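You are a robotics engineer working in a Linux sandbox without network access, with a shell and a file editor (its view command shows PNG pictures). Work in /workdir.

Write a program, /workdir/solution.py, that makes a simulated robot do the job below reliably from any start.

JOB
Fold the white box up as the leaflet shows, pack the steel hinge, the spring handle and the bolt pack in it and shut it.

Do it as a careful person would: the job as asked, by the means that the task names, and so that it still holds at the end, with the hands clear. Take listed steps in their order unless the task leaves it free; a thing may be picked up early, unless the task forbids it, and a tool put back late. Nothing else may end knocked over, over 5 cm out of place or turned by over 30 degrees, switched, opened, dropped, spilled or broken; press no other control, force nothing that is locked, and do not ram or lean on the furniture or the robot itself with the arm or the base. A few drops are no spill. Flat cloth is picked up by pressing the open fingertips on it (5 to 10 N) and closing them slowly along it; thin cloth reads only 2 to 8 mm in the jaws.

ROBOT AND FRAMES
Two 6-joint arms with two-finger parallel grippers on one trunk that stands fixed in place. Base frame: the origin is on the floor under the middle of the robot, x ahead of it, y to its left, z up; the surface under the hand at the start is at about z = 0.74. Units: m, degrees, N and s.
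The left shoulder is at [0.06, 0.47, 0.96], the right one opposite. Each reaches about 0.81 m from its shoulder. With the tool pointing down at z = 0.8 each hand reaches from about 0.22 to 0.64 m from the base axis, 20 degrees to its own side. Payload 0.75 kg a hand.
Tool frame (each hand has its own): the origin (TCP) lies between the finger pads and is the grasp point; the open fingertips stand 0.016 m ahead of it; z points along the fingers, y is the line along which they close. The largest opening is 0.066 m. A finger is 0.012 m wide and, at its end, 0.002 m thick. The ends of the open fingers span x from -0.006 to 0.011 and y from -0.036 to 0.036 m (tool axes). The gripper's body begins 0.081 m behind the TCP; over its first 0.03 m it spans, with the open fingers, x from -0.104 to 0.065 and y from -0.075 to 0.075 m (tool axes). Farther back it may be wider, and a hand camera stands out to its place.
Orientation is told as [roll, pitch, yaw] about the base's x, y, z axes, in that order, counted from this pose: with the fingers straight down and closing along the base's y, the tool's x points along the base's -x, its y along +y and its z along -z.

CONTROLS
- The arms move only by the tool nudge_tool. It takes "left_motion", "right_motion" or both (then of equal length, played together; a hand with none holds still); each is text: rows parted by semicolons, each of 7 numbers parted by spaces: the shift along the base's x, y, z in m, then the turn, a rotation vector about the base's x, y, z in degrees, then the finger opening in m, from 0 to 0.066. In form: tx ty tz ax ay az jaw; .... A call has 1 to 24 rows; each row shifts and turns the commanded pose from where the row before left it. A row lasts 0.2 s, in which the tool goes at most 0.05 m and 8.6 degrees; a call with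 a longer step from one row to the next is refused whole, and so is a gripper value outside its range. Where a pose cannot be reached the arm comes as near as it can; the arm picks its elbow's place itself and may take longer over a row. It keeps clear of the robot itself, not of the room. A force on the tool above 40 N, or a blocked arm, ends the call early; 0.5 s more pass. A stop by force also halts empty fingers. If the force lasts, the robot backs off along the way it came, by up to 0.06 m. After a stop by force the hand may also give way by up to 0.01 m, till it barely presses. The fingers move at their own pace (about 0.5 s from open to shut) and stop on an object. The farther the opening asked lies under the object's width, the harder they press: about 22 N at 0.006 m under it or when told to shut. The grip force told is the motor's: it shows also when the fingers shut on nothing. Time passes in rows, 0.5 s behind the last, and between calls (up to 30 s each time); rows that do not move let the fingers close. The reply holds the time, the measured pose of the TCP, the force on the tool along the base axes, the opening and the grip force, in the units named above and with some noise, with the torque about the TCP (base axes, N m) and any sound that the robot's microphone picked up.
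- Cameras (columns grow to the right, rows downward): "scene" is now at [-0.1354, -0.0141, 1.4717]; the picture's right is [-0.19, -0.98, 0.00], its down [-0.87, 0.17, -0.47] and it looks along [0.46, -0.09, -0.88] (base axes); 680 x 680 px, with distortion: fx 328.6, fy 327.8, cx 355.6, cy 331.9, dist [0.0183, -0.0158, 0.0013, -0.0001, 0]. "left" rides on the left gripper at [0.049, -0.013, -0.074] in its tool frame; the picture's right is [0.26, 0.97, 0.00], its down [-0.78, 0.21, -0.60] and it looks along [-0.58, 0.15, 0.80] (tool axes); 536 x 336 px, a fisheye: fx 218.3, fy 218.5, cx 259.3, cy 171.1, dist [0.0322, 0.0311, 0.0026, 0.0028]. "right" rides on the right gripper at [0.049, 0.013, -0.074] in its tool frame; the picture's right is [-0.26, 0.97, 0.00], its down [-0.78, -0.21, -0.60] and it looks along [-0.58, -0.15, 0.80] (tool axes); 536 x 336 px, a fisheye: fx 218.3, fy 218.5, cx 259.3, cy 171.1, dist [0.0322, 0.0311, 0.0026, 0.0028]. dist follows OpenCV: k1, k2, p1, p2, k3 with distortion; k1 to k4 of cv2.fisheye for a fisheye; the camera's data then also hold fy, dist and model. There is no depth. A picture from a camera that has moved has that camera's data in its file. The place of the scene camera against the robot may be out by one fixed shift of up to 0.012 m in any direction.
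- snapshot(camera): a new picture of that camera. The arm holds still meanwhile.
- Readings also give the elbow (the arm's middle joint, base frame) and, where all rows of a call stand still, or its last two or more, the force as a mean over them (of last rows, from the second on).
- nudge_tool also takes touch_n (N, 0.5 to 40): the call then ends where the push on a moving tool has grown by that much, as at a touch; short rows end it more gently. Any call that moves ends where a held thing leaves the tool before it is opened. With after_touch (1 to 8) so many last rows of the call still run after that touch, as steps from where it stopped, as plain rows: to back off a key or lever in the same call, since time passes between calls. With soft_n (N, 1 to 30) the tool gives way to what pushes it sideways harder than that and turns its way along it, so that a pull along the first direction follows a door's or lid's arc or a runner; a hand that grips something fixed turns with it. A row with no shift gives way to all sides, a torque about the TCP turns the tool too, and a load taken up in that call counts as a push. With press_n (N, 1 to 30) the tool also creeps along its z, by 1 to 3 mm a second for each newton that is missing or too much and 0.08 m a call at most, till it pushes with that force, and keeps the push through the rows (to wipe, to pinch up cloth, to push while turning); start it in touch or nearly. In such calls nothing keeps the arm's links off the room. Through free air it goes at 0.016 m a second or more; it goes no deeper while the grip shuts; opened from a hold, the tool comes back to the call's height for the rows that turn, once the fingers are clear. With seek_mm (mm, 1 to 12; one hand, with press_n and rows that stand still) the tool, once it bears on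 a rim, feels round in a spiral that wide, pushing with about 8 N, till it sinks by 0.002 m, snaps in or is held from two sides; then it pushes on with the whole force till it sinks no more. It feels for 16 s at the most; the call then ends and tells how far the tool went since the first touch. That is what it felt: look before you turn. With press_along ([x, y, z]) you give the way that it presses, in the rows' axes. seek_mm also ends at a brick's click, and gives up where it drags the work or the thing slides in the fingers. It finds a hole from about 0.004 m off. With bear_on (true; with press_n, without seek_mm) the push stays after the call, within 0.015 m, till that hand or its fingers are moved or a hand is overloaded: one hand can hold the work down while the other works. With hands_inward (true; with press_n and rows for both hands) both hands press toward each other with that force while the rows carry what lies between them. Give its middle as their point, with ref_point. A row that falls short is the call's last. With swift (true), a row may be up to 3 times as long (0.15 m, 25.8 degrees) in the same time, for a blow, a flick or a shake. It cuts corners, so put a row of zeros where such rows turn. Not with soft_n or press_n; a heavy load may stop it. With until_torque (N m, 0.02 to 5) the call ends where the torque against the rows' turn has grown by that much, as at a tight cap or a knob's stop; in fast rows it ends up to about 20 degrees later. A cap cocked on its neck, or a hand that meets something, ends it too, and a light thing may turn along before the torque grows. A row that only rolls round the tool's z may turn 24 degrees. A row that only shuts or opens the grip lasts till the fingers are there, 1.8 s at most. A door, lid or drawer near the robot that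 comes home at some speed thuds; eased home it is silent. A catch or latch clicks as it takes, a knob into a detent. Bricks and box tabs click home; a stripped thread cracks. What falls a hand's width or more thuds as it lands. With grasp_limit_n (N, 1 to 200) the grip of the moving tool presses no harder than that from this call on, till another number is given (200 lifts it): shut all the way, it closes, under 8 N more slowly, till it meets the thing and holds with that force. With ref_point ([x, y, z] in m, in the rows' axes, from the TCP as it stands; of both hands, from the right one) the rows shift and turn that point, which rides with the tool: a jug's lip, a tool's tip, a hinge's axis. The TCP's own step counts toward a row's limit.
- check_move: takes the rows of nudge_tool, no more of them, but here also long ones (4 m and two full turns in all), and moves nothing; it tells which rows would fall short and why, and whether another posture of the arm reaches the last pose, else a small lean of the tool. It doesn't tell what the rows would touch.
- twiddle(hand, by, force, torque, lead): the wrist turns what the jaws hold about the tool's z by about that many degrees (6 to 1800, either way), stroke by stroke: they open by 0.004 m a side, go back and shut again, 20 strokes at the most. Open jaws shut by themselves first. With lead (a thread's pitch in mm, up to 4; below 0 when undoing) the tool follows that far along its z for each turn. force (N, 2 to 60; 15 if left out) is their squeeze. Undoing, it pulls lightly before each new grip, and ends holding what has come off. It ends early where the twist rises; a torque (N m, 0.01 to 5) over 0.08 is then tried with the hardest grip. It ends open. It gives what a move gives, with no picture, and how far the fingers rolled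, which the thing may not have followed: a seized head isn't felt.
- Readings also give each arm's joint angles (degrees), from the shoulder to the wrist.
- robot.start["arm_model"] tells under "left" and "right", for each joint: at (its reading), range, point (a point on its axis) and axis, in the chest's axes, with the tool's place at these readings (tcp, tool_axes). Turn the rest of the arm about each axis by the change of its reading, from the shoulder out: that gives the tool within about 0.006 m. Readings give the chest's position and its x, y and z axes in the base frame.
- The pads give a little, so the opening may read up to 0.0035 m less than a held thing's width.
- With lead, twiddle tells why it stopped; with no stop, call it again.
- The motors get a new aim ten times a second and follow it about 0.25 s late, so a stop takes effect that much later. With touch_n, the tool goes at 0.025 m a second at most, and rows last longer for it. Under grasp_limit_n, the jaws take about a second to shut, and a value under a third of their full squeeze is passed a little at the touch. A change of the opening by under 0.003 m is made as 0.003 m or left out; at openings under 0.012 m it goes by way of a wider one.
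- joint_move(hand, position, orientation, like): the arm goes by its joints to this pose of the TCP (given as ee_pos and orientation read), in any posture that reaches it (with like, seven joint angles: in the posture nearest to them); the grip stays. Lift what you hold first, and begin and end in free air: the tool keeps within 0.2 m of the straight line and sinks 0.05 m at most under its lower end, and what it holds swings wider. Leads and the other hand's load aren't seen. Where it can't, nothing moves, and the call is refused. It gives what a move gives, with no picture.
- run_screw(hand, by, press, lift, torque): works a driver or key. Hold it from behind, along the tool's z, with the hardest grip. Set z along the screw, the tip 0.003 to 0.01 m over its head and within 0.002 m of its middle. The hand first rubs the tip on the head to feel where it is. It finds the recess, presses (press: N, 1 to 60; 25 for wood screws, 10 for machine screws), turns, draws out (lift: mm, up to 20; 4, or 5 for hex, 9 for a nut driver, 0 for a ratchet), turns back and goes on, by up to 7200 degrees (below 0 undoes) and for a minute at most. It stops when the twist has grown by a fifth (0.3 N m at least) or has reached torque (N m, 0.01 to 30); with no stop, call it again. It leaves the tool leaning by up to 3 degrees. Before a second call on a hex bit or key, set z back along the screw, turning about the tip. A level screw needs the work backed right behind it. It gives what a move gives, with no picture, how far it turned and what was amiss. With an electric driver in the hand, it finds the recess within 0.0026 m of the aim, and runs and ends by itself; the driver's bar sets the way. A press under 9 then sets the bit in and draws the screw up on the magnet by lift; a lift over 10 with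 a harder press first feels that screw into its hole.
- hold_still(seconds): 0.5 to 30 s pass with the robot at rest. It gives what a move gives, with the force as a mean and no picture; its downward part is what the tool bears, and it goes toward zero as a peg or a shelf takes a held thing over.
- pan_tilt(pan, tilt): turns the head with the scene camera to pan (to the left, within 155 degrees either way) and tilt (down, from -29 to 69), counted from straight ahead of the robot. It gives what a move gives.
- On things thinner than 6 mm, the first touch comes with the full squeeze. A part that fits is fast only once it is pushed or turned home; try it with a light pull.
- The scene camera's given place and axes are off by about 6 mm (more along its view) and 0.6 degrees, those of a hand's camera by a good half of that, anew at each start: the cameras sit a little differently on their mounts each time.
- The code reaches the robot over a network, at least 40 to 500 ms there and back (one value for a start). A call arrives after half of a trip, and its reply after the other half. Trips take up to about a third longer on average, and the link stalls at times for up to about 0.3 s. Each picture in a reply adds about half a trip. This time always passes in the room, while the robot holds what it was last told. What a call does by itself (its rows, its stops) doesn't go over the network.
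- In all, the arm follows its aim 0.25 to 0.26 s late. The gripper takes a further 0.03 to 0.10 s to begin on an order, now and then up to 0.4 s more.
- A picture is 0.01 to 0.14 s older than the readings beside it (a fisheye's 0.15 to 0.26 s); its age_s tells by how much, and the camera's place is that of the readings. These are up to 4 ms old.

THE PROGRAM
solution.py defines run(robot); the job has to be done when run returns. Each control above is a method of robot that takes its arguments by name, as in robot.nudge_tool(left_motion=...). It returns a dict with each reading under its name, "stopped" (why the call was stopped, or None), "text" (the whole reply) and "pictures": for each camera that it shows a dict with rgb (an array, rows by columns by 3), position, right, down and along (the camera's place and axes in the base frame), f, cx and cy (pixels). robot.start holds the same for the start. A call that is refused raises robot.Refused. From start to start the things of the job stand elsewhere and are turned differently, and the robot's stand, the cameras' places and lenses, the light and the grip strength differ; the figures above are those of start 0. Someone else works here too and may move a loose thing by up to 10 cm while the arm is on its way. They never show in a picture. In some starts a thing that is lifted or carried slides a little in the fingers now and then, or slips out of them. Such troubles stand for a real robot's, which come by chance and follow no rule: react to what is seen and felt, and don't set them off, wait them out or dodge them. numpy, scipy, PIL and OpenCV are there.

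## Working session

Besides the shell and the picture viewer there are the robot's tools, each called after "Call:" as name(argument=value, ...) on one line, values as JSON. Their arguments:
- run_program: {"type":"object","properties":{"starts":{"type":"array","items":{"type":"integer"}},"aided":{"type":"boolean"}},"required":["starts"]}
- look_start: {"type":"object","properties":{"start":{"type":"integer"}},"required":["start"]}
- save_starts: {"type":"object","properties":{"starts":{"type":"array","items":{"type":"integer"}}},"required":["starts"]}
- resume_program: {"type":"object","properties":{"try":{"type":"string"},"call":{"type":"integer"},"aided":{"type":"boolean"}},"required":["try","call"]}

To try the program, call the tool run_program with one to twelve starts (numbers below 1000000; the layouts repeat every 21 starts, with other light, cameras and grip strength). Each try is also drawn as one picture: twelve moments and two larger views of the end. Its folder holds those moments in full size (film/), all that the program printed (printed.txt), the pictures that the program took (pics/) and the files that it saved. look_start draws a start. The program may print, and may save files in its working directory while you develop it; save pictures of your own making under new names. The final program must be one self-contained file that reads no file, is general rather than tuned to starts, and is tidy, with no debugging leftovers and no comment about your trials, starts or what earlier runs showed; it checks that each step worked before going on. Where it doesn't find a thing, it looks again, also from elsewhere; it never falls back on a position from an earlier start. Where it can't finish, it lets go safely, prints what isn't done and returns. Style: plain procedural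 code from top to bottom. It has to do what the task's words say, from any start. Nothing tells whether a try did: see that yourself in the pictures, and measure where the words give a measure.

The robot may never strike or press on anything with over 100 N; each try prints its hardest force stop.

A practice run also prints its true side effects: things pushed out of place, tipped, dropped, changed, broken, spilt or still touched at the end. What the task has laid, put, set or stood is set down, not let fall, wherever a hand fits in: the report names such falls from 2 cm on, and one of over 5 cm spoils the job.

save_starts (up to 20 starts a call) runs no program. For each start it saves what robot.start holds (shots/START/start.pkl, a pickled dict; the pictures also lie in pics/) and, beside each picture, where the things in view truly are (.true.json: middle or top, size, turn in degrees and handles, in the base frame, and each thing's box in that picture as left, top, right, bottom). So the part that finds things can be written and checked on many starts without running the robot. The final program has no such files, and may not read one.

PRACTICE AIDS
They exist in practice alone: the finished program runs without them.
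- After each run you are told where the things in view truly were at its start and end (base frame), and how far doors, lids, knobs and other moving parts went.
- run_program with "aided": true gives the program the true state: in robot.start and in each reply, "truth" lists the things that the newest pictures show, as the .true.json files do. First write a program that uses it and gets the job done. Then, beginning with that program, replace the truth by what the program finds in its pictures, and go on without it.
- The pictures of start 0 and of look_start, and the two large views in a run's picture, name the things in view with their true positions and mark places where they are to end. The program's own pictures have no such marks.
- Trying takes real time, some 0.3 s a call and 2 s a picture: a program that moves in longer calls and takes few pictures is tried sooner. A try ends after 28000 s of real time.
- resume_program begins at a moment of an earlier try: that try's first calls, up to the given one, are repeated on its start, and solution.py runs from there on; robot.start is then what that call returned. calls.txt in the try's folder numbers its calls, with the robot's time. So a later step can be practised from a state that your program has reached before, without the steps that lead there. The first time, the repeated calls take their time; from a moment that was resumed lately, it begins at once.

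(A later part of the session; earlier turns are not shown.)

Call:
run_program(starts=[1118,1140,1163,1188,1211,1233,1255,1277,1299,1302,1326,1353], aided=false)

```text
start 1118: the program ran to its end; ended at 1093 s after 447 calls; force stops 0; side effects: none; picture: runs/090_start1118/film.png
truly, at the start (base frame, m): white box middle [0.398, -0.147, 0.742], turned 136.0 degrees; steel hinge middle [0.549, 0.127, 0.749], turned -122.0 degrees; white box inside top [0.397, -0.148, 0.743], turned 136.0 degrees; spring handle middle [0.584, 0.012, 0.752], turned -151.0 degrees; bolt pack middle [0.63, -0.174, 0.75], turned -111.0 degrees; white box right front ear middle [0.392, 0.009, 0.742], turned to -0.0 degrees (shut 90.0, open 0.0); white box right side middle [0.317, -0.068, 0.742], turned to -0.0 degrees (shut 90.0, open 0.0); white box wall top middle [0.495, -0.048, 0.742], turned to -0.0 degrees (shut 90.0, open 0.0); white box front wall middle [0.474, -0.07, 0.742], turned to -0.0 degrees (shut 90.0, open 0.0); white box inner wall middle [0.515, -0.027, 0.741], turned to 0.0 degrees (shut 90.0, open 0.0); white box back wall middle [0.322, -0.225, 0.741], turned to 0.0 degrees (shut 90.0, open 0.0); white box right back ear middle [0.242, -0.145, 0.741], turned to 0.0 degrees (shut 90.0, open 0.0); white box lid middle [0.251, -0.298, 0.741], turned to 0.0 degrees (shut 90.0, open 0.0); white box right lid wing middle [0.175, -0.229, 0.741], turned to 0.0 degrees (shut 90.0, open 0.0); white box left back ear middle [0.404, -0.303, 0.741], turned to 0.0 degrees (shut 90.0, open 0.0); white box left side middle [0.479, -0.226, 0.742], turned to 0.0 degrees (shut 90.0, open 0.0)
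truly, at the end (base frame, m): white box middle [0.401, 0.031, 0.741], turned 167.0 degrees; steel hinge middle [0.44, 0.049, 0.752], turned -103.0 degrees; spring handle middle [0.388, -0.004, 0.755], turned -12.0 degrees; leaflet middle [0.504, -0.495, 0.873], turned -136.0 degrees; white box wall top middle [0.419, 0.108, 0.795], turned to 83.2 degrees (shut 90.0, open 0.0); white box front wall middle [0.419, 0.111, 0.768], turned to 89.5 degrees (shut 90.0, open 0.0); white box inner wall middle [0.418, 0.104, 0.769], turned to 96.0 degrees (shut 90.0, open 0.0); white box right lid wing middle [0.32, 0.048, 0.774], turned to 88.0 degrees (shut 90.0, open 0.0); white box right side middle [0.317, 0.05, 0.768], turned to 89.5 degrees (shut 90.0, open 0.0); white box lid middle [0.4, 0.027, 0.794], turned to 89.7 degrees (shut 90.0, open 0.0); white box left side middle [0.486, 0.012, 0.768], turned to 89.4 degrees (shut 90.0, open 0.0); white box back wall middle [0.383, -0.048, 0.768], turned to 90.4 degrees (shut 90.0, open 0.0)
truly, parts that move: white box right front ear turns from 90 (shut) to 0 (open) degrees: -0 at the start, -13.5 to 137.2 on the way, 89.6 at the end; white box right side turns from 90 (shut) to 0 (open) degrees: -0 at the start, -6.4 to 141.2 on the way, 89.5 at the end; white box wall top turns from 90 (shut) to 0 (open) degrees: -0 at the start, -0 to 100.5 on the way, 83.2 at the end; white box front wall turns from 90 (shut) to 0 (open) degrees: -0 at the start, -0 to 90.5 on the way, 89.5 at the end; white box inner wall turns from 90 (shut) to 0 (open) degrees: 0 at the start, 0 to 110 on the way, 96 at the end; white box back wall turns from 90 (shut) to 0 (open) degrees: 0 at the start, -0.8 to 90.5 on the way, 90.4 at the end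; white box right back ear turns from 90 (shut) to 0 (open) degrees: 0 at the start, -13.5 to 152.1 on the way, 90.1 at the end; white box lid turns from 90 (shut) to 0 (open) degrees: 0 at the start, -0.6 to 89.7 on the way, 89.7 at the end
The box is folded, packed and shut.

start 1140: the program ran to its end; ended at 1018 s after 437 calls; force stops 0; side effects: none; picture: runs/090_start1140/film.png
truly, at the start (base frame, m): white box middle [0.354, -0.123, 0.741], turned 127.0 degrees; steel hinge middle [0.456, 0.101, 0.749], turned -140.0 degrees; white box inside top [0.352, -0.124, 0.743], turned 127.0 degrees; spring handle middle [0.555, 0.053, 0.752], turned -167.0 degrees; bolt pack middle [0.596, -0.177, 0.75], turned -115.0 degrees; white box left back ear middle [0.335, -0.278, 0.741], turned to 0.0 degrees (shut 90.0, open 0.0); white box right front ear middle [0.373, 0.032, 0.741], turned to -0.0 degrees (shut 90.0, open 0.0); white box left side middle [0.421, -0.214, 0.741], turned to -0.0 degrees (shut 90.0, open 0.0); white box back wall middle [0.267, -0.187, 0.741], turned to -0.0 degrees (shut 90.0, open 0.0); white box right side middle [0.286, -0.032, 0.741], turned to -0.0 degrees (shut 90.0, open 0.0); white box left lid wing middle [0.243, -0.333, 0.741], turned to 0.0 degrees (shut 90.0, open 0.0); white box left front ear middle [0.507, -0.149, 0.741], turned to -0.0 degrees (shut 90.0, open 0.0); white box lid middle [0.184, -0.249, 0.741], turned to 0.0 degrees (shut 90.0, open 0.0); white box wall top middle [0.465, -0.04, 0.741], turned to -0.0 degrees (shut 90.0, open 0.0); white box front wall middle [0.441, -0.058, 0.741], turned to -0.0 degrees (shut 90.0, open 0.0); white box inner wall middle [0.488,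 -0.023, 0.741], turned to -0.0 degrees (shut 90.0, open 0.0)
truly, at the end (base frame, m): white box middle [0.407, 0.03, 0.741], turned 166.0 degrees; steel hinge middle [0.446, 0.049, 0.752], turned 75.0 degrees; bolt pack middle [0.382, 0.053, 0.753], turned -103.0 degrees; white box right front ear middle [0.37, 0.12, 0.768], turned to 89.6 degrees (shut 90.0, open 0.0); white box wall top middle [0.425, 0.106, 0.795], turned to 83.1 degrees (shut 90.0, open 0.0); white box front wall middle [0.426, 0.11, 0.768], turned to 89.5 degrees (shut 90.0, open 0.0); leaflet middle [0.56, -0.476, 0.873], turned -134.0 degrees; white box inner wall middle [0.425, 0.103, 0.769], turned to 96.1 degrees (shut 90.0, open 0.0); white box right lid wing middle [0.326, 0.048, 0.773], turned to 87.9 degrees (shut 90.0, open 0.0); white box right side middle [0.322, 0.051, 0.768], turned to 89.3 degrees (shut 90.0, open 0.0); white box lid middle [0.405, 0.025, 0.794], turned to 90.8 degrees (shut 90.0, open 0.0); white box left side middle [0.491, 0.009, 0.768], turned to 89.9 degrees (shut 90.0, open 0.0); white box back wall middle [0.387, -0.049, 0.768], turned to 89.6 degrees (shut 90.0, open 0.0)
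truly, parts that move: white box left back ear turns from 90 (shut) to 0 (open) degrees: 0 at the start, -7.6 to 150.6 on the way, 89.6 at the end; white box right front ear turns from 90 (shut) to 0 (open) degrees: -0 at the start, -10.2 to 137.1 on the way, 89.6 at the end; white box left side turns from 90 (shut) to 0 (open) degrees: -0 at the start, -0 to 138.4 on the way, 89.9 at the end; white box back wall turns from 90 (shut) to 0 (open) degrees: -0 at the start, -0.9 to 90.5 on the way, 89.6 at the end; white box right side turns from 90 (shut) to 0 (open) degrees: -0 at the start, -5.3 to 139.6 on the way, 89.3 at the end; white box left lid wing turns from 90 (shut) to 0 (open) degrees: 0 at the start, 0 to 111.1 on the way, 88 at the end; white box left front ear turns from 90 (shut) to 0 (open) degrees: -0 at the start, -7.6 to 147.3 on the way, 89.6 at the end; white box lid turns from 90 (shut) to 0 (open) degrees: 0 at the start, -0.6 to 90.8 on the way, 90.8 at the end
The box is folded, packed and shut.

start 1163: the program ran to its end; ended at 1002 s after 463 calls; force stops 0; side effects: none; picture: runs/090_start1163/film.png
truly, at the start (base frame, m): white box middle [0.338, -0.276, 0.741], turned 103.0 degrees; steel hinge middle [0.517, 0.076, 0.749], turned -129.0 degrees; white box inside top [0.336, -0.276, 0.743], turned 103.0 degrees; spring handle middle [0.555, -0.022, 0.752], turned -148.0 degrees; bolt pack middle [0.608, -0.114, 0.75], turned -102.0 degrees; leaflet middle [0.614, -0.398, 0.873], turned -128.0 degrees; white box left front ear middle [0.467, -0.363, 0.741], turned to -0.0 degrees (shut 90.0, open 0.0); white box left side middle [0.362, -0.386, 0.741], turned to -0.0 degrees (shut 90.0, open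 0.0); white box front wall middle [0.443, -0.252, 0.741], turned to -0.0 degrees (shut 90.0, open 0.0); white box wall top middle [0.473, -0.246, 0.741], turned to -0.0 degrees (shut 90.0, open 0.0); white box inner wall middle [0.501, -0.239, 0.741], turned to -0.0 degrees (shut 90.0, open 0.0); white box left back ear middle [0.257, -0.41, 0.741], turned to 0.0 degrees (shut 90.0, open 0.0); white box back wall middle [0.232, -0.3, 0.741], turned to -0.0 degrees (shut 90.0, open 0.0); white box right front ear middle [0.418, -0.142, 0.741], turned to -0.0 degrees (shut 90.0, open 0.0); white box right side middle [0.313, -0.165, 0.741], turned to -0.0 degrees (shut 90.0, open 0.0); white box right back ear middle [0.208, -0.189, 0.741], turned to 0.0 degrees (shut 90.0, open 0.0)
truly, at the end (base frame, m): white box middle [0.406, 0.019, 0.741], turned 164.0 degrees; steel hinge middle [0.446, 0.035, 0.752], turned -107.0 degrees; white box inside top [0.405, 0.017, 0.743], turned 164.0 degrees; spring handle middle [0.408, -0.014, 0.755], turned 166.0 degrees; bolt pack middle [0.382, 0.047, 0.753], turned -98.0 degrees; white box wall top middle [0.428, 0.094, 0.795], turned to 82.3 degrees (shut 90.0, open 0.0); white box front wall middle [0.429, 0.097, 0.768], turned to 89.5 degrees (shut 90.0, open 0.0); white box lid flap middle [0.426, 0.087, 0.773], turned to 90.7 degrees (shut 90.0, open 0.0); white box inner wall middle [0.427, 0.09, 0.769], turned to 96.9 degrees (shut 90.0, open 0.0); white box right lid wing middle [0.326, 0.041, 0.774], turned to 87.9 degrees (shut 90.0, open 0.0); white box right side middle [0.322, 0.043, 0.768], turned to 89.2 degrees (shut 90.0, open 0.0); leaflet middle [0.614, -0.398, 0.873], turned -128.0 degrees; white box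 lid middle [0.404, 0.014, 0.795], turned to 89.5 degrees (shut 90.0, open 0.0); white box back wall middle [0.383, -0.059, 0.768], turned to 90.2 degrees (shut 90.0, open 0.0); white box right back ear middle [0.329, -0.04, 0.768], turned to 89.8 degrees (shut 90.0, open 0.0); white box left back ear middle [0.439, -0.072, 0.768], turned to 90.8 degrees (shut 90.0, open 0.0)
truly, parts that move: white box left front ear turns from 90 (shut) to 0 (open) degrees: -0 at the start, -6.7 to 147 on the way, 89.6 at the end; white box left side turns from 90 (shut) to 0 (open) degrees: -0 at the start, -0 to 137.9 on the way, 89.2 at the end; white box front wall turns from 90 (shut) to 0 (open) degrees: -0 at the start, -0 to 90.5 on the way, 89.5 at the end; white box wall top turns from 90 (shut) to 0 (open) degrees: -0 at the start, -0 to 100.1 on the way, 82.3 at the end; white box inner wall turns from 90 (shut) to 0 (open) degrees: -0 at the start, -0 to 106.6 on the way, 96.9 at the end; white box left back ear turns from 90 (shut) to 0 (open) degrees: 0 at the start, -6.6 to 150.9 on the way, 90.8 at the end; white box back wall turns from 90 (shut) to 0 (open) degrees: -0 at the start, -1.4 to 90.5 on the way, 90.2 at the end; white box right front ear turns from 90 (shut) to 0 (open) degrees: -0 at the start, -12.7 to 139.2 on the way, 89.6 at the end
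The box is folded, packed and shut.

start 1188: the program ran to its end; ended at 1024 s after 480 calls; force stops 0; side effects: none; picture: runs/090_start1188/film.png
truly, at the start (base frame, m): white box middle [0.296, -0.248, 0.741], turned 126.0 degrees; steel hinge middle [0.484, 0.035, 0.749], turned -138.0 degrees; white box inside top [0.295, -0.249, 0.743], turned 126.0 degrees; spring handle middle [0.564, 0.015, 0.752], turned -126.0 degrees; bolt pack middle [0.594, -0.097, 0.75], turned -150.0 degrees; white box left side middle [0.363, -0.339, 0.741], turned to -0.0 degrees (shut 90.0, open 0.0); white box left front ear middle [0.449, -0.276, 0.741], turned to -0.0 degrees (shut 90.0, open 0.0); white box front wall middle [0.384, -0.184, 0.741], turned to -0.0 degrees (shut 90.0, open 0.0); white box wall top middle [0.408, -0.167, 0.741], turned to -0.0 degrees (shut 90.0, open 0.0); leaflet middle [0.553, -0.49, 0.873], turned -137.0 degrees; white box left back ear middle [0.276, -0.403, 0.741], turned to 0.0 degrees (shut 90.0, open 0.0); white box inner wall middle [0.432, -0.149, 0.741], turned to -0.0 degrees (shut 90.0, open 0.0); white box back wall middle [0.208, -0.312, 0.741], turned to -0.0 degrees (shut 90.0, open 0.0); white box right front ear middle [0.316, -0.093, 0.741], turned to -0.0 degrees (shut 90.0, open 0.0); white box right side middle [0.229, -0.156, 0.741], turned to -0.0 degrees (shut 90.0, open 0.0); white box right back ear middle [0.143, -0.22, 0.741], turned to 0.0 degrees (shut 90.0, open 0.0)
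truly, at the end (base frame, m): white box middle [0.408, 0.026, 0.741], turned 166.0 degrees; white box inside top [0.407, 0.024, 0.743], turned 166.0 degrees; bolt pack middle [0.383, 0.053, 0.753], turned -104.0 degrees; white box right front ear middle [0.37, 0.115, 0.768], turned to 89.6 degrees (shut 90.0, open 0.0); white box wall top middle [0.426, 0.102, 0.795], turned to 82.4 degrees (shut 90.0, open 0.0); leaflet middle [0.553, -0.49, 0.873], turned -137.0 degrees; white box front wall middle [0.427, 0.105, 0.768], turned to 89.5 degrees (shut 90.0, open 0.0); white box inner wall middle [0.425, 0.098, 0.769], turned to 96.8 degrees (shut 90.0, open 0.0); white box right lid wing middle [0.327, 0.044, 0.774], turned to 87.9 degrees (shut 90.0, open 0.0); white box right side middle [0.323, 0.046, 0.768], turned to 89.2 degrees (shut 90.0, open 0.0); white box left front ear middle [0.482, 0.088, 0.768], turned to 89.6 degrees (shut 90.0, open 0.0); white box lid middle [0.406, 0.021, 0.795], turned to 89.6 degrees (shut 90.0, open 0.0); white box right back ear middle [0.333, -0.037, 0.768], turned to 90.3 degrees (shut 90.0, open 0.0); white box back wall middle [0.388, -0.054, 0.768], turned to 90.2 degrees (shut 90.0, open 0.0); white box left side middle [0.492, 0.005, 0.768], turned to 89.2 degrees (shut 90.0, open 0.0); white box left back ear middle [0.445, -0.064, 0.768], turned to 90.3 degrees (shut 90.0, open 0.0)
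truly, parts that move: white box left side turns from 90 (shut) to 0 (open) degrees: -0 at the start, -0 to 137.7 on the way, 89.2 at the end; white box left front ear turns from 90 (shut) to 0 (open) degrees: -0 at the start, -6.2 to 146.5 on the way, 89.6 at the end; white box front wall turns from 90 (shut) to 0 (open) degrees: -0 at the start, -0 to 90.6 on the way, 89.5 at the end; white box wall top turns from 90 (shut) to 0 (open) degrees: -0 at the start, -0 to 101.9 on the way, 82.4 at the end; white box left back ear turns from 90 (shut) to 0 (open) degrees: 0 at the start, -6.2 to 151.2 on the way, 90.3 at the end; white box inner wall turns from 90 (shut) to 0 (open) degrees: -0 at the start, -0 to 109.3 on the way, 96.8 at the end; white box back wall turns from 90 (shut) to 0 (open) degrees: -0 at the start, -0.8 to 90.5 on the way, 90.2 at the end; white box right front ear turns from 90 (shut) to 0 (open) degrees: -0 at the start, -12.1 to 138.4 on the way, 89.6 at the end
The box is folded, packed and shut.

start 1211: the program ran to its end; ended at 946 s after 459 calls; force stops 0; side effects: none; picture: runs/090_start1211/film.png
truly, at the start (base frame, m): white box middle [0.318, -0.219, 0.741], turned 118.0 degrees; steel hinge middle [0.472, 0.09, 0.749], turned -160.0 degrees; white box inside top [0.317, -0.22, 0.743], turned 118.0 degrees; spring handle middle [0.524, 0.011, 0.752], turned -154.0 degrees; bolt pack middle [0.596, -0.173, 0.75], turned -167.0 degrees; white box left side middle [0.371, -0.319, 0.741], turned to -0.0 degrees (shut 90.0, open 0.0); white box right front ear middle [0.36, -0.069, 0.741], turned to -0.0 degrees (shut 90.0, open 0.0); white box left front ear middle [0.466, -0.269, 0.741],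 turned to -0.0 degrees (shut 90.0, open 0.0); leaflet middle [0.525, -0.53, 0.873], turned -138.0 degrees; white box left back ear middle [0.276, -0.37, 0.741], turned to 0.0 degrees (shut 90.0, open 0.0); white box right side middle [0.265, -0.12, 0.741], turned to -0.0 degrees (shut 90.0, open 0.0); white box front wall middle [0.414, -0.169, 0.741], turned to -0.0 degrees (shut 90.0, open 0.0); white box wall top middle [0.44, -0.155, 0.741], turned to -0.0 degrees (shut 90.0, open 0.0); white box inner wall middle [0.466, -0.141, 0.741], turned to -0.0 degrees (shut 90.0, open 0.0); white box back wall middle [0.222, -0.27, 0.741], turned to -0.0 degrees (shut 90.0, open 0.0); white box left lid wing middle [0.177, -0.411, 0.741], turned to 0.0 degrees (shut 90.0, open 0.0)
truly, at the end (base frame, m): white box middle [0.405, 0.031, 0.741], turned 167.0 degrees; steel hinge middle [0.444, 0.046, 0.752], turned 76.0 degrees; spring handle middle [0.392, -0.005, 0.755], turned -12.0 degrees; white box right front ear middle [0.367, 0.121, 0.768], turned to 89.6 degrees (shut 90.0, open 0.0); white box wall top middle [0.423, 0.108, 0.795], turned to 82.3 degrees (shut 90.0, open 0.0); leaflet middle [0.525, -0.53, 0.873], turned -138.0 degrees; white box front wall middle [0.424, 0.111, 0.768], turned to 89.5 degrees (shut 90.0, open 0.0); white box inner wall middle [0.422, 0.104, 0.769], turned to 96.8 degrees (shut 90.0, open 0.0); white box right lid wing middle [0.324, 0.049, 0.775], turned to 87.9 degrees (shut 90.0, open 0.0); white box right side middle [0.32, 0.051, 0.768], turned to 89.2 degrees (shut 90.0, open 0.0); white box lid middle [0.404, 0.027, 0.795], turned to 89.7 degrees (shut 90.0, open 0.0); white box left side middle [0.489, 0.011, 0.768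], turned to 89.2 degrees (shut 90.0, open 0.0); white box back wall middle [0.386, -0.048, 0.768], turned to 90.0 degrees (shut 90.0, open 0.0)
truly, parts that move: white box left side turns from 90 (shut) to 0 (open) degrees: -0 at the start, -0 to 137.7 on the way, 89.2 at the end; white box right front ear turns from 90 (shut) to 0 (open) degrees: -0 at the start, -12.2 to 136.6 on the way, 89.6 at the end; white box left front ear turns from 90 (shut) to 0 (open) degrees: -0 at the start, -6.3 to 147.4 on the way, 89.6 at the end; white box left back ear turns from 90 (shut) to 0 (open) degrees: 0 at the start, -6.2 to 151.2 on the way, 90.2 at the end; white box right side turns from 90 (shut) to 0 (open) degrees: -0 at the start, -1.3 to 140.5 on the way, 89.2 at the end; white box front wall turns from 90 (shut) to 0 (open) degrees: -0 at the start, -0 to 90.6 on the way, 89.5 at the end; white box wall top turns from 90 (shut) to 0 (open) degrees: -0 at the start, -0 to 101 on the way, 82.3 at the end; white box inner wall turns from 90 (shut) to 0 (open) degrees: -0 at the start, -0 to 110.7 on the way, 96.8 at the end
The box is folded, packed and shut.

start 1233: the program ran to its end; ended at 1014 s after 437 calls; force stops 0; side effects: none; picture: runs/090_start1233/film.png
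truly, at the start (base frame, m): white box middle [0.365, -0.189, 0.741], turned 171.0 degrees; steel hinge middle [0.476, 0.032, 0.749], turned -109.0 degrees; white box inside top [0.365, -0.191, 0.743], turned 171.0 degrees; spring handle middle [0.551, -0.003, 0.752], turned -130.0 degrees; bolt pack middle [0.621, -0.157, 0.75], turned -126.0 degrees; white box back wall middle [0.349, -0.296, 0.741], turned to -0.0 degrees (shut 90.0, open 0.0); white box left back ear middle [0.461, -0.313, 0.741], turned to 0.0 degrees (shut 90.0, open 0.0); white box lid middle [0.333, -0.398, 0.741], turned to 0.0 degrees (shut 90.0, open 0.0); white box inner wall middle [0.391, -0.024, 0.741], turned to -0.0 degrees (shut 90.0, open 0.0); white box left lid wing middle [0.434, -0.417, 0.741], turned to 0.0 degrees (shut 90.0, open 0.0); white box wall top middle [0.387, -0.053, 0.741], turned to -0.0 degrees (shut 90.0, open 0.0); white box front wall middle [0.382, -0.082, 0.741], turned to -0.0 degrees (shut 90.0, open 0.0); white box right front ear middle [0.27, -0.066, 0.741], turned to -0.0 degrees (shut 90.0, open 0.0); white box left side middle [0.477, -0.207, 0.741], turned to -0.0 degrees (shut 90.0, open 0.0); leaflet middle [0.511, -0.545, 0.873], turned -130.0 degrees; white box right back ear middle [0.237, -0.278, 0.741], turned to 0.0 degrees (shut 90.0, open 0.0)
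truly, at the end (base frame, m): white box middle [0.401, 0.019, 0.741], turned 168.0 degrees; steel hinge middle [0.439, 0.042, 0.752], turned -101.0 degrees; white box right front ear middle [0.36, 0.108, 0.768], turned to 89.6 degrees (shut 90.0, open 0.0); white box wall top middle [0.416, 0.096, 0.795], turned to 84.0 degrees (shut 90.0, open 0.0); leaflet middle [0.511, -0.545, 0.873], turned -130.0 degrees; white box front wall middle [0.417, 0.1, 0.768], turned to 89.5 degrees (shut 90.0, open 0.0); white box inner wall middle [0.416, 0.093, 0.769], turned to 95.2 degrees (shut 90.0, open 0.0); white box right lid wing middle [0.319, 0.035, 0.773], turned to 88.0 degrees (shut 90.0, open 0.0); white box right side middle [0.316, 0.037, 0.768], turned to 89.4 degrees (shut 90.0, open 0.0); white box lid middle [0.4, 0.015, 0.794], turned to 90.2 degrees (shut 90.0, open 0.0); white box left side middle [0.486, 0.002, 0.768], turned to 89.3 degrees (shut 90.0, open 0.0); white box back wall middle [0.384, -0.06, 0.768], turned to 90.5 degrees (shut 90.0, open 0.0)
truly, parts that move: white box back wall turns from 90 (shut) to 0 (open) degrees: -0 at the start, -0.6 to 90.5 on the way, 90.5 at the end; white box left back ear turns from 90 (shut) to 0 (open) degrees: 0 at the start, -6.3 to 149.8 on the way, 90 at the end; white box lid turns from 90 (shut) to 0 (open) degrees: 0 at the start, -0.6 to 90.2 on the way, 90.2 at the end; white box inner wall turns from 90 (shut) to 0 (open) degrees: -0 at the start, -0 to 100.2 on the way, 95.2 at the end; white box left lid wing turns from 90 (shut) to 0 (open) degrees: 0 at the start, 0 to 111.9 on the way, 87.4 at the end; white box wall top turns from 90 (shut) to 0 (open) degrees: -0 at the start, -0 to 102.1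 on the way, 84 at the end; white box front wall turns from 90 (shut) to 0 (open) degrees: -0 at the start, -0 to 90.6 on the way, 89.5 at the end; white box right front ear turns from 90 (shut) to 0 (open) degrees: -0 at the start, -13.2 to 137.4 on the way, 89.6 at the end
The box is folded, packed and shut.

start 1255: the program ran to its end; ended at 909 s after 438 calls; force stops 0; side effects: none; picture: runs/090_start1255/film.png
truly, at the start (base frame, m): white box middle [0.364, -0.175, 0.741], turned 151.0 degrees; steel hinge middle [0.519, 0.118, 0.749], turned -107.0 degrees; white box inside top [0.363, -0.177, 0.743], turned 151.0 degrees; spring handle middle [0.594, 0.061, 0.752], turned -119.0 degrees; bolt pack middle [0.602, -0.201, 0.75], turned -149.0 degrees; white box right front ear middle [0.316, -0.027, 0.741], turned to -0.0 degrees (shut 90.0, open 0.0); white box inner wall middle [0.444, -0.028, 0.741], turned to -0.0 degrees (shut 90.0, open 0.0); white box wall top middle [0.43, -0.054, 0.741], turned to -0.0 degrees (shut 90.0, open 0.0); white box front wall middle [0.415, -0.08, 0.741], turned to -0.0 degrees (shut 90.0, open 0.0); white box back wall middle [0.312, -0.27, 0.741], turned to -0.0 degrees (shut 90.0, open 0.0); white box left side middle [0.463, -0.23, 0.741], turned to -0.0 degrees (shut 90.0, open 0.0); white box left back ear middle [0.411, -0.324, 0.741], turned to 0.0 degrees (shut 90.0, open 0.0); white box right side middle [0.264, -0.121, 0.741], turned to -0.0 degrees (shut 90.0, open 0.0); white box right back ear middle [0.213, -0.216, 0.741], turned to 0.0 degrees (shut 90.0, open 0.0); white box lid middle [0.262, -0.361, 0.741], turned to 0.0 degrees (shut 90.0, open 0.0); white box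 left front ear middle [0.514, -0.135, 0.741], turned to -0.0 degrees (shut 90.0, open 0.0)
truly, at the end (base frame, m): white box middle [0.399, 0.026, 0.741], turned 166.0 degrees; steel hinge middle [0.439, 0.044, 0.752], turned -103.0 degrees; white box wall top middle [0.419, 0.102, 0.795], turned to 84.3 degrees (shut 90.0, open 0.0); white box front wall middle [0.42, 0.106, 0.768], turned to 89.5 degrees (shut 90.0, open 0.0); white box inner wall middle [0.418, 0.099, 0.769], turned to 94.9 degrees (shut 90.0, open 0.0); white box right lid wing middle [0.319, 0.045, 0.773], turned to 87.9 degrees (shut 90.0, open 0.0); white box right side middle [0.315, 0.048, 0.768], turned to 89.2 degrees (shut 90.0, open 0.0); white box lid middle [0.398, 0.022, 0.794], turned to 90.2 degrees (shut 90.0, open 0.0); leaflet middle [0.641, -0.374, 0.873], turned -134.0 degrees; white box left side middle [0.483, 0.005, 0.768], turned to 89.3 degrees (shut 90.0, open 0.0); white box back wall middle [0.379, -0.053, 0.768], turned to 90.2 degrees (shut 90.0, open 0.0)
truly, parts that move: white box right front ear turns from 90 (shut) to 0 (open) degrees: -0 at the start, -11.9 to 136.3 on the way, 89.6 at the end; white box inner wall turns from 90 (shut) to 0 (open) degrees: -0 at the start, -0 to 108.8 on the way, 94.9 at the end; white box wall top turns from 90 (shut) to 0 (open) degrees: -0 at the start, -0 to 104.1 on the way, 84.3 at the end; white box front wall turns from 90 (shut) to 0 (open) degrees: -0 at the start, -0 to 90.6 on the way, 89.5 at the end; white box back wall turns from 90 (shut) to 0 (open) degrees: -0 at the start, -1.2 to 90.5 on the way, 90.2 at the end; white box left side turns from 90 (shut) to 0 (open) degrees: -0 at the start, -0 to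 138.4 on the way, 89.3 at the end; white box left back ear turns from 90 (shut) to 0 (open) degrees: 0 at the start, -7.8 to 148.4 on the way, 90.3 at the end; white box right side turns from 90 (shut) to 0 (open) degrees: -0 at the start, -3.9 to 140.4 on the way, 89.2 at the end
The box is folded, packed and shut.

start 1277: the program ran to its end; ended at 1038 s after 480 calls; force stops 0; side effects: none; picture: runs/090_start1277/film.png
truly, at the start (base frame, m): white box middle [0.395, -0.26, 0.741], turned 108.0 degrees; steel hinge middle [0.455, 0.042, 0.749], turned -127.0 degrees; white box inside top [0.393, -0.26, 0.743], turned 108.0 degrees; spring handle middle [0.555, 0.004, 0.752], turned -116.0 degrees; bolt pack middle [0.621, -0.114, 0.75], turned -130.0 degrees; white box left side middle [0.43, -0.367, 0.741], turned to -0.0 degrees (shut 90.0, open 0.0); white box right side middle [0.36, -0.152, 0.741], turned to -0.0 degrees (shut 90.0, open 0.0); white box right front ear middle [0.462, -0.119, 0.741], turned to -0.0 degrees (shut 90.0, open 0.0); white box back wall middle [0.292, -0.294, 0.741], turned to -0.0 degrees (shut 90.0, open 0.0); white box front wall middle [0.498, -0.226, 0.741], turned to -0.0 degrees (shut 90.0, open 0.0); white box left back ear middle [0.328, -0.401, 0.741], turned to 0.0 degrees (shut 90.0, open 0.0); white box left front ear middle [0.532, -0.334, 0.741], turned to -0.0 degrees (shut 90.0, open 0.0); white box wall top middle [0.526, -0.217, 0.741], turned to -0.0 degrees (shut 90.0, open 0.0); leaflet middle [0.597, -0.469, 0.873], turned -141.0 degrees; white box right back ear middle [0.258, -0.186, 0.741], turned to 0.0 degrees (shut 90.0, open 0.0); white box inner wall middle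 [0.554, -0.208, 0.741], turned to -0.0 degrees (shut 90.0, open 0.0)
truly, at the end (base frame, m): white box middle [0.41, 0.02, 0.741], turned 167.0 degrees; steel hinge middle [0.448, 0.034, 0.752], turned -105.0 degrees; white box inside top [0.41, 0.019, 0.743], turned 167.0 degrees; spring handle middle [0.407, -0.016, 0.755], turned -14.0 degrees; white box right front ear middle [0.373, 0.11, 0.768], turned to 89.6 degrees (shut 90.0, open 0.0); white box wall top middle [0.428, 0.097, 0.795], turned to 83.2 degrees (shut 90.0, open 0.0); white box front wall middle [0.429, 0.1, 0.768], turned to 89.5 degrees (shut 90.0, open 0.0); white box inner wall middle [0.428, 0.093, 0.769], turned to 95.9 degrees (shut 90.0, open 0.0); white box right lid wing middle [0.329, 0.039, 0.774], turned to 88.0 degrees (shut 90.0, open 0.0); white box right side middle [0.326, 0.041, 0.768], turned to 89.4 degrees (shut 90.0, open 0.0); leaflet middle [0.597, -0.469, 0.873], turned -141.0 degrees; white box lid middle [0.409, 0.016, 0.795], turned to 89.5 degrees (shut 90.0, open 0.0); white box back wall middle [0.391, -0.059, 0.768], turned to 90.2 degrees (shut 90.0, open 0.0); white box left side middle [0.495, 0.0, 0.768], turned to 89.3 degrees (shut 90.0, open 0.0); white box left back ear middle [0.448, -0.069, 0.768], turned to 89.8 degrees (shut 90.0, open 0.0)
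truly, parts that move: white box left side turns from 90 (shut) to 0 (open) degrees: -0 at the start, -0 to 137.7 on the way, 89.3 at the end; white box right side turns from 90 (shut) to 0 (open) degrees: -0 at the start, -2.2 to 139.1 on the way, 89.4 at the end; white box right front ear turns from 90 (shut) to 0 (open) degrees: -0 at the start, -9.2 to 137.2 on the way, 89.6 at the end; white box back wall turns from 90 (shut) to 0 (open) degrees: -0 at the start, -1 to 90.5 on the way, 90.2 at the end; white box front wall turns from 90 (shut) to 0 (open) degrees: -0 at the start, -0 to 91.1 on the way, 89.5 at the end; white box left back ear turns from 90 (shut) to 0 (open) degrees: 0 at the start, -6.3 to 149.9 on the way, 89.8 at the end; white box left front ear turns from 90 (shut) to 0 (open) degrees: -0 at the start, -6.4 to 146.9 on the way, 89.6 at the end; white box wall top turns from 90 (shut) to 0 (open) degrees: -0 at the start, -0 to 102.1 on the way, 83.2 at the end
The box is folded, packed and shut.

start 1299: the program ran to its end; ended at 900 s after 437 calls; force stops 0; side effects: none; picture: runs/090_start1299/film.png
truly, at the start (base frame, m): white box middle [0.362, -0.149, 0.741], turned 135.0 degrees; steel hinge middle [0.443, 0.084, 0.749], turned -148.0 degrees; white box inside top [0.361, -0.15, 0.743], turned 135.0 degrees; spring handle middle [0.587, 0.113, 0.752], turned -171.0 degrees; bolt pack middle [0.646, -0.122, 0.75], turned -166.0 degrees; white box right front ear middle [0.357, 0.007, 0.741], turned to -0.0 degrees (shut 90.0, open 0.0); white box right side middle [0.282, -0.07, 0.741], turned to -0.0 degrees (shut 90.0, open 0.0); white box back wall middle [0.286, -0.226, 0.741], turned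 to -0.0 degrees (shut 90.0, open 0.0); white box inner wall middle [0.48, -0.03, 0.741], turned to -0.0 degrees (shut 90.0, open 0.0); white box wall top middle [0.459, -0.051, 0.741], turned to -0.0 degrees (shut 90.0, open 0.0); white box front wall middle [0.438, -0.072, 0.741], turned to -0.0 degrees (shut 90.0, open 0.0); white box right back ear middle [0.206, -0.147, 0.741], turned to 0.0 degrees (shut 90.0, open 0.0); white box left side middle [0.443, -0.229, 0.741], turned to -0.0 degrees (shut 90.0, open 0.0); white box left back ear middle [0.367, -0.305, 0.741], turned to 0.0 degrees (shut 90.0, open 0.0); white box lid middle [0.214, -0.3, 0.741], turned to 0.0 degrees (shut 90.0, open 0.0); white box right lid wing middle [0.139, -0.23, 0.741], turned to 0.0 degrees (shut 90.0, open 0.0)
truly, at the end (base frame, m): white box middle [0.406, 0.024, 0.741], turned 169.0 degrees; steel hinge middle [0.374, 0.048, 0.752], turned -101.0 degrees; bolt pack middle [0.437, 0.04, 0.753], turned -101.0 degrees; white box right front ear middle [0.364, 0.112, 0.768], turned to 89.6 degrees (shut 90.0, open 0.0); white box wall top middle [0.421, 0.101, 0.795], turned to 83.1 degrees (shut 90.0, open 0.0); white box front wall middle [0.421, 0.104, 0.768], turned to 89.5 degrees (shut 90.0, open 0.0); white box inner wall middle [0.42, 0.097, 0.769], turned to 96.1 degrees (shut 90.0, open 0.0); white box right lid wing middle [0.324, 0.038, 0.774], turned to 88.0 degrees (shut 90.0, open 0.0); white box right side middle [0.321, 0.04, 0.768], turned to 89.4 degrees (shut 90.0, open 0.0); leaflet middle [0.604, -0.464, 0.873], turned -134.0 degrees; white box lid middle [0.405, 0.019, 0.794], turned to 90.0 degrees (shut 90.0, open 0.0); white box left side middle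 [0.491, 0.008, 0.768], turned to 89.3 degrees (shut 90.0, open 0.0); white box back wall middle [0.39, -0.056, 0.768], turned to 90.3 degrees (shut 90.0, open 0.0)
truly, parts that move: white box right front ear turns from 90 (shut) to 0 (open) degrees: -0 at the start, -9 to 136.8 on the way, 89.6 at the end; white box right side turns from 90 (shut) to 0 (open) degrees: -0 at the start, -4 to 139 on the way, 89.4 at the end; white box back wall turns from 90 (shut) to 0 (open) degrees: -0 at the start, -1.2 to 90.5 on the way, 90.3 at the end; white box inner wall turns from 90 (shut) to 0 (open) degrees: -0 at the start, -0 to 111.1 on the way, 96.1 at the end; white box wall top turns from 90 (shut) to 0 (open) degrees: -0 at the start, -0 to 99.7 on the way, 83.1 at the end; white box front wall turns from 90 (shut) to 0 (open) degrees: -0 at the start, -0 to 90.5 on the way, 89.5 at the end; white box right back ear turns from 90 (shut) to 0 (open) degrees: 0 at the start, -9 to 151.5 on the way, 90 at the end; white box left side turns from 90 (shut) to 0 (open) degrees: -0 at the start, -0 to 138.1 on the way, 89.3 at the end
The box is folded, packed and shut.

start 1302: the program ran to its end; ended at 1028 s after 438 calls; force stops 0; side effects: none; picture: runs/090_start1302/film.png
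truly, at the start (base frame, m): white box middle [0.38, -0.182, 0.741], turned 129.0 degrees; steel hinge middle [0.465, 0.036, 0.749], turned -128.0 degrees; white box inside top [0.378, -0.183, 0.743], turned 129.0 degrees; spring handle middle [0.573, 0.006, 0.752], turned -145.0 degrees; bolt pack middle [0.629, -0.087, 0.75], turned -159.0 degrees; white box back wall middle [0.295, -0.249, 0.741], turned to -0.0 degrees (shut 90.0, open 0.0); white box left side middle [0.45, -0.27, 0.741], turned to -0.0 degrees (shut 90.0, open 0.0); white box right side middle [0.309, -0.093, 0.741], turned to -0.0 degrees (shut 90.0, open 0.0); white box left back ear middle [0.366, -0.337, 0.741], turned to 0.0 degrees (shut 90.0, open 0.0); white box front wall middle [0.464, -0.114, 0.741], turned to -0.0 degrees (shut 90.0, open 0.0); white box right back ear middle [0.225, -0.16, 0.741], turned to 0.0 degrees (shut 90.0, open 0.0); white box wall top middle [0.488, -0.095, 0.741], turned to -0.0 degrees (shut 90.0, open 0.0); white box left front ear middle [0.534, -0.203, 0.741], turned to -0.0 degrees (shut 90.0, open 0.0); white box lid middle [0.215, -0.313, 0.741], turned to 0.0 degrees (shut 90.0, open 0.0); white box right front ear middle [0.393, -0.026, 0.741], turned to -0.0 degrees (shut 90.0, open 0.0); white box inner wall middle [0.511, -0.077, 0.741], turned to -0.0 degrees (shut 90.0, open 0.0)
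truly, at the end (base frame, m): white box middle [0.398, 0.026, 0.741], turned 165.0 degrees; white box inside top [0.398, 0.025, 0.743], turned 165.0 degrees; bolt pack middle [0.374, 0.054, 0.753], turned -106.0 degrees; white box right front ear middle [0.362, 0.117, 0.768], turned to 89.6 degrees (shut 90.0, open 0.0); white box wall top middle [0.418, 0.102, 0.795], turned to 82.8 degrees (shut 90.0, open 0.0); leaflet middle [0.538, -0.493, 0.873], turned -141.0 degrees; white box front wall middle [0.419, 0.106, 0.768], turned to 89.5 degrees (shut 90.0, open 0.0); white box inner wall middle [0.417, 0.099, 0.769], turned to 96.4 degrees (shut 90.0, open 0.0); white box right lid wing middle [0.318, 0.046, 0.773], turned to 88.0 degrees (shut 90.0, open 0.0); white box right side middle [0.314, 0.048, 0.768], turned to 89.6 degrees (shut 90.0, open 0.0); white box left front ear middle [0.473, 0.088, 0.768], turned to 89.6 degrees (shut 90.0, open 0.0); white box lid middle [0.397, 0.022, 0.794], turned to 90.2 degrees (shut 90.0, open 0.0); white box right back ear middle [0.323, -0.035, 0.768], turned to 90.0 degrees (shut 90.0, open 0.0); white box left side middle [0.482, 0.004, 0.768], turned to 89.3 degrees (shut 90.0, open 0.0); white box back wall middle [0.378, -0.052, 0.768], turned to 90.5 degrees (shut 90.0, open 0.0); white box left back ear middle [0.434, -0.064, 0.768], turned to 90.0 degrees (shut 90.0, open 0.0)
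truly, parts that move: white box back wall turns from 90 (shut) to 0 (open) degrees: -0 at the start, -0.7 to 90.5 on the way, 90.5 at the end; white box left side turns from 90 (shut) to 0 (open) degrees: -0 at the start, -0 to 138.8 on the way, 89.3 at the end; white box right side turns from 90 (shut) to 0 (open) degrees: -0 at the start, -5.6 to 139.3 on the way, 89.6 at the end; white box left back ear turns from 90 (shut) to 0 (open) degrees: 0 at the start, -8.6 to 150.5 on the way, 90 at the end; white box front wall turns from 90 (shut) to 0 (open) degrees: -0 at the start, -0 to 90.5 on the way, 89.5 at the end; white box right back ear turns from 90 (shut) to 0 (open) degrees: 0 at the start, -9.5 to 151.3 on the way, 90 at the end; white box wall top turns from 90 (shut) to 0 (open) degrees: -0 at the start, -0 to 100.5 on the way, 82.8 at the end; white box left front ear turns from 90 (shut) to 0 (open) degrees: -0 at the start, -8.6 to 144.5 on the way, 89.6 at the end
The box is folded, packed and shut.

start 1326: the program ran to its end; ended at 770 s after 357 calls; force stops 0; side effects: none; picture: runs/090_start1326/film.png
truly, at the start (base frame, m): white box middle [0.341, -0.291, 0.741], turned 134.0 degrees; steel hinge middle [0.477, 0.04, 0.749], turned -159.0 degrees; white box inside top [0.34, -0.292, 0.743], turned 134.0 degrees; spring handle middle [0.52, -0.04, 0.752], turned -131.0 degrees; bolt pack middle [0.642, -0.121, 0.75], turned -121.0 degrees; leaflet middle [0.585, -0.447, 0.873], turned -141.0 degrees; white box left side middle [0.42, -0.373, 0.741], turned to -0.0 degrees (shut 90.0, open 0.0); white box left front ear middle [0.497, -0.298, 0.741], turned to -0.0 degrees (shut 90.0, open 0.0); white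 box front wall middle [0.419, -0.216, 0.741], turned to -0.0 degrees (shut 90.0, open 0.0); white box left back ear middle [0.342, -0.447, 0.741], turned to 0.0 degrees (shut 90.0, open 0.0); white box wall top middle [0.441, -0.195, 0.741], turned to -0.0 degrees (shut 90.0, open 0.0); white box back wall middle [0.263, -0.366, 0.741], turned to -0.0 degrees (shut 90.0, open 0.0); white box inner wall middle [0.462, -0.175, 0.741], turned to -0.0 degrees (shut 90.0, open 0.0); white box right front ear middle [0.341, -0.135, 0.741], turned to -0.0 degrees (shut 90.0, open 0.0); white box right side middle [0.263, -0.209, 0.741], turned to -0.0 degrees (shut 90.0, open 0.0); white box left lid wing middle [0.257, -0.514, 0.741], turned to 0.0 degrees (shut 90.0, open 0.0)
truly, at the end (base frame, m): white box middle [0.396, 0.013, 0.741], turned 160.0 degrees; steel hinge middle [0.59, 0.214, 0.749], turned 154.0 degrees; white box inside top [0.396, 0.011, 0.743], turned 160.0 degrees; spring handle middle [0.6, -0.231, 0.752], turned -156.0 degrees; bolt pack middle [0.642, -0.121, 0.75], turned -121.0 degrees; white box lid flap middle [0.327, -0.174, 0.913], turned to 1.4 degrees (shut 90.0, open 0.0); white box right front ear middle [0.37, 0.107, 0.768], turned to 89.6 degrees (shut 90.0, open 0.0); white box left lid wing middle [0.435, -0.177, 0.824], turned to 0.2 degrees (shut 90.0, open 0.0); white box lid middle [0.339, -0.14, 0.821], turned to 57.9 degrees (shut 90.0, open 0.0); white box wall top middle [0.424, 0.087, 0.795], turned to 84.5 degrees (shut 90.0, open 0.0); white box front wall middle [0.425, 0.09, 0.768], turned to 89.5 degrees (shut 90.0, open 0.0); white box right lid wing middle [0.243, -0.105, 0.824], turned to 0.2 degrees (shut 90.0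, open 0.0); white box inner wall middle [0.423, 0.083, 0.769], turned to 94.7 degrees (shut 90.0, open 0.0); leaflet middle [0.585, -0.447, 0.873], turned -141.0 degrees; white box right side middle [0.315, 0.043, 0.768], turned to 89.5 degrees (shut 90.0, open 0.0); white box left front ear middle [0.478, 0.066, 0.769], turned to 89.6 degrees (shut 90.0, open 0.0)
truly, parts that move: white box left side turns from 90 (shut) to 0 (open) degrees: -0 at the start, -0 to 138.6 on the way, 88.9 at the end; white box left front ear turns from 90 (shut) to 0 (open) degrees: -0 at the start, -8.2 to 145.5 on the way, 89.6 at the end; white box front wall turns from 90 (shut) to 0 (open) degrees: -0 at the start, -0.1 to 90.5 on the way, 89.5 at the end; white box left back ear turns from 90 (shut) to 0 (open) degrees: 0 at the start, -8.2 to 147.2 on the way, 82.7 at the end; white box wall top turns from 90 (shut) to 0 (open) degrees: -0 at the start, -0 to 101.5 on the way, 84.5 at the end; white box back wall turns from 90 (shut) to 0 (open) degrees: -0 at the start, -0.8 to 9.7 on the way, 9.7 at the end; white box inner wall turns from 90 (shut) to 0 (open) degrees: -0 at the start, -0 to 104.9 on the way, 94.7 at the end; white box right front ear turns from 90 (shut) to 0 (open) degrees: -0 at the start, -10.8 to 141.6 on the way, 89.6 at the end
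It did not yet work to raise the back wall.
It did not yet work to raise the back wall.
It did not yet work to raise the back wall.
Not done: raise the back wall; fold the wings; fold the flap; pack the parts; tuck the wings in; tuck the flap in; press the lid shut

start 1353: the program ran to its end; ended at 988 s after 472 calls; force stops 1, the hardest at 40 N; side effects: none; picture: runs/090_start1353/film.png
truly, at the start (base frame, m): white box middle [0.313, -0.263, 0.741], turned 102.0 degrees; steel hinge middle [0.38, 0.017, 0.749], turned -171.0 degrees; white box inside top [0.311, -0.264, 0.743], turned 102.0 degrees; spring handle middle [0.527, 0.024, 0.752], turned -106.0 degrees; bolt pack middle [0.591, -0.184, 0.75], turned -148.0 degrees; white box right front ear middle [0.395, -0.131, 0.741], turned to -0.0 degrees (shut 90.0, open 0.0); white box left side middle [0.336, -0.374, 0.741], turned to -0.0 degrees (shut 90.0, open 0.0); white box right side middle [0.289, -0.153, 0.741], turned to -0.0 degrees (shut 90.0, open 0.0); white box left back ear middle [0.23, -0.396, 0.741], turned to 0.0 degrees (shut 90.0, open 0.0); white box back wall middle [0.207, -0.286, 0.741], turned to -0.0 degrees (shut 90.0, open 0.0); white box left front ear middle [0.441, -0.352, 0.741], turned to -0.0 degrees (shut 90.0, open 0.0); white box front wall middle [0.419, -0.241, 0.741], turned to -0.0 degrees (shut 90.0, open 0.0); white box wall top middle [0.448, -0.235, 0.741], turned to -0.0 degrees (shut 90.0, open 0.0); leaflet middle [0.511, -0.546, 0.873], turned -132.0 degrees; white box right back ear middle [0.184, -0.175, 0.741], turned to 0.0 degrees (shut 90.0, open 0.0); white box left lid wing middle [0.123, -0.408, 0.741],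 turned to 0.0 degrees (shut 90.0, open 0.0)
truly, at the end (base frame, m): white box middle [0.405, 0.031, 0.741], turned 167.0 degrees; steel hinge middle [0.445, 0.047, 0.752], turned 78.0 degrees; white box right front ear middle [0.367, 0.121, 0.768], turned to 89.6 degrees (shut 90.0, open 0.0); white box wall top middle [0.423, 0.108, 0.795], turned to 82.7 degrees (shut 90.0, open 0.0); leaflet middle [0.511, -0.546, 0.873], turned -132.0 degrees; white box front wall middle [0.423, 0.111, 0.768], turned to 89.5 degrees (shut 90.0, open 0.0); white box inner wall middle [0.422, 0.104, 0.769], turned to 96.4 degrees (shut 90.0, open 0.0); white box right lid wing middle [0.324, 0.048, 0.773], turned to 88.0 degrees (shut 90.0, open 0.0); white box right side middle [0.321, 0.051, 0.768], turned to 89.3 degrees (shut 90.0, open 0.0); white box lid middle [0.404, 0.027, 0.793], turned to 90.8 degrees (shut 90.0, open 0.0); white box left side middle [0.49, 0.012, 0.768], turned to 89.5 degrees (shut 90.0, open 0.0); white box back wall middle [0.387, -0.048, 0.768], turned to 90.3 degrees (shut 90.0, open 0.0)
truly, parts that move: white box right front ear turns from 90 (shut) to 0 (open) degrees: -0 at the start, -10.1 to 137.1 on the way, 89.6 at the end; white box left side turns from 90 (shut) to 0 (open) degrees: -0 at the start, -0 to 139 on the way, 89.5 at the end; white box right side turns from 90 (shut) to 0 (open) degrees: -0 at the start, -3.2 to 139.5 on the way, 89.3 at the end; white box left back ear turns from 90 (shut) to 0 (open) degrees: 0 at the start, -8.9 to 150.2 on the way, 89.8 at the end; white box back wall turns from 90 (shut) to 0 (open) degrees: -0 at the start, -0.8 to 90.5 on the way, 90.3 at the end; white box left front ear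 turns from 90 (shut) to 0 (open) degrees: -0 at the start, -8.9 to 145.1 on the way, 89.6 at the end; white box front wall turns from 90 (shut) to 0 (open) degrees: -0 at the start, -0 to 90.6 on the way, 89.5 at the end; white box wall top turns from 90 (shut) to 0 (open) degrees: -0 at the start, -0 to 102.5 on the way, 82.7 at the end
Trouble in clear_the_way: stopped in row 1 (left hand): the force on the tool passed its limit at 40 N (the readings are from after the stop); the commanded pose is now the measured one
It did not yet work to clear the way.
The box is folded, packed and shut.
```

```bash
cd /workdir; ls runs | tail -15; wc -l solution.py; ls runs/090_start1326 runs/090_start1326/film | head -50
```

```text
087_start884
088_start976
089_start976
090_start1118
090_start1140
090_start1163
090_start1188
090_start1211
090_start1233
090_start1255
090_start1277
090_start1299
090_start1302
090_start1326
090_start1353
1847 solution.py
runs/090_start1326:
calls.txt
film
film.png
pics
printed.txt
solution.py

runs/090_start1326/film:
00_0s.png
01_67s.png
02_123s.png
03_247s.png
04_339s.png
05_426s.png
06_500s.png
07_577s.png
08_618s.png
09_668s.png
10_719s.png
11_770s.png
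```

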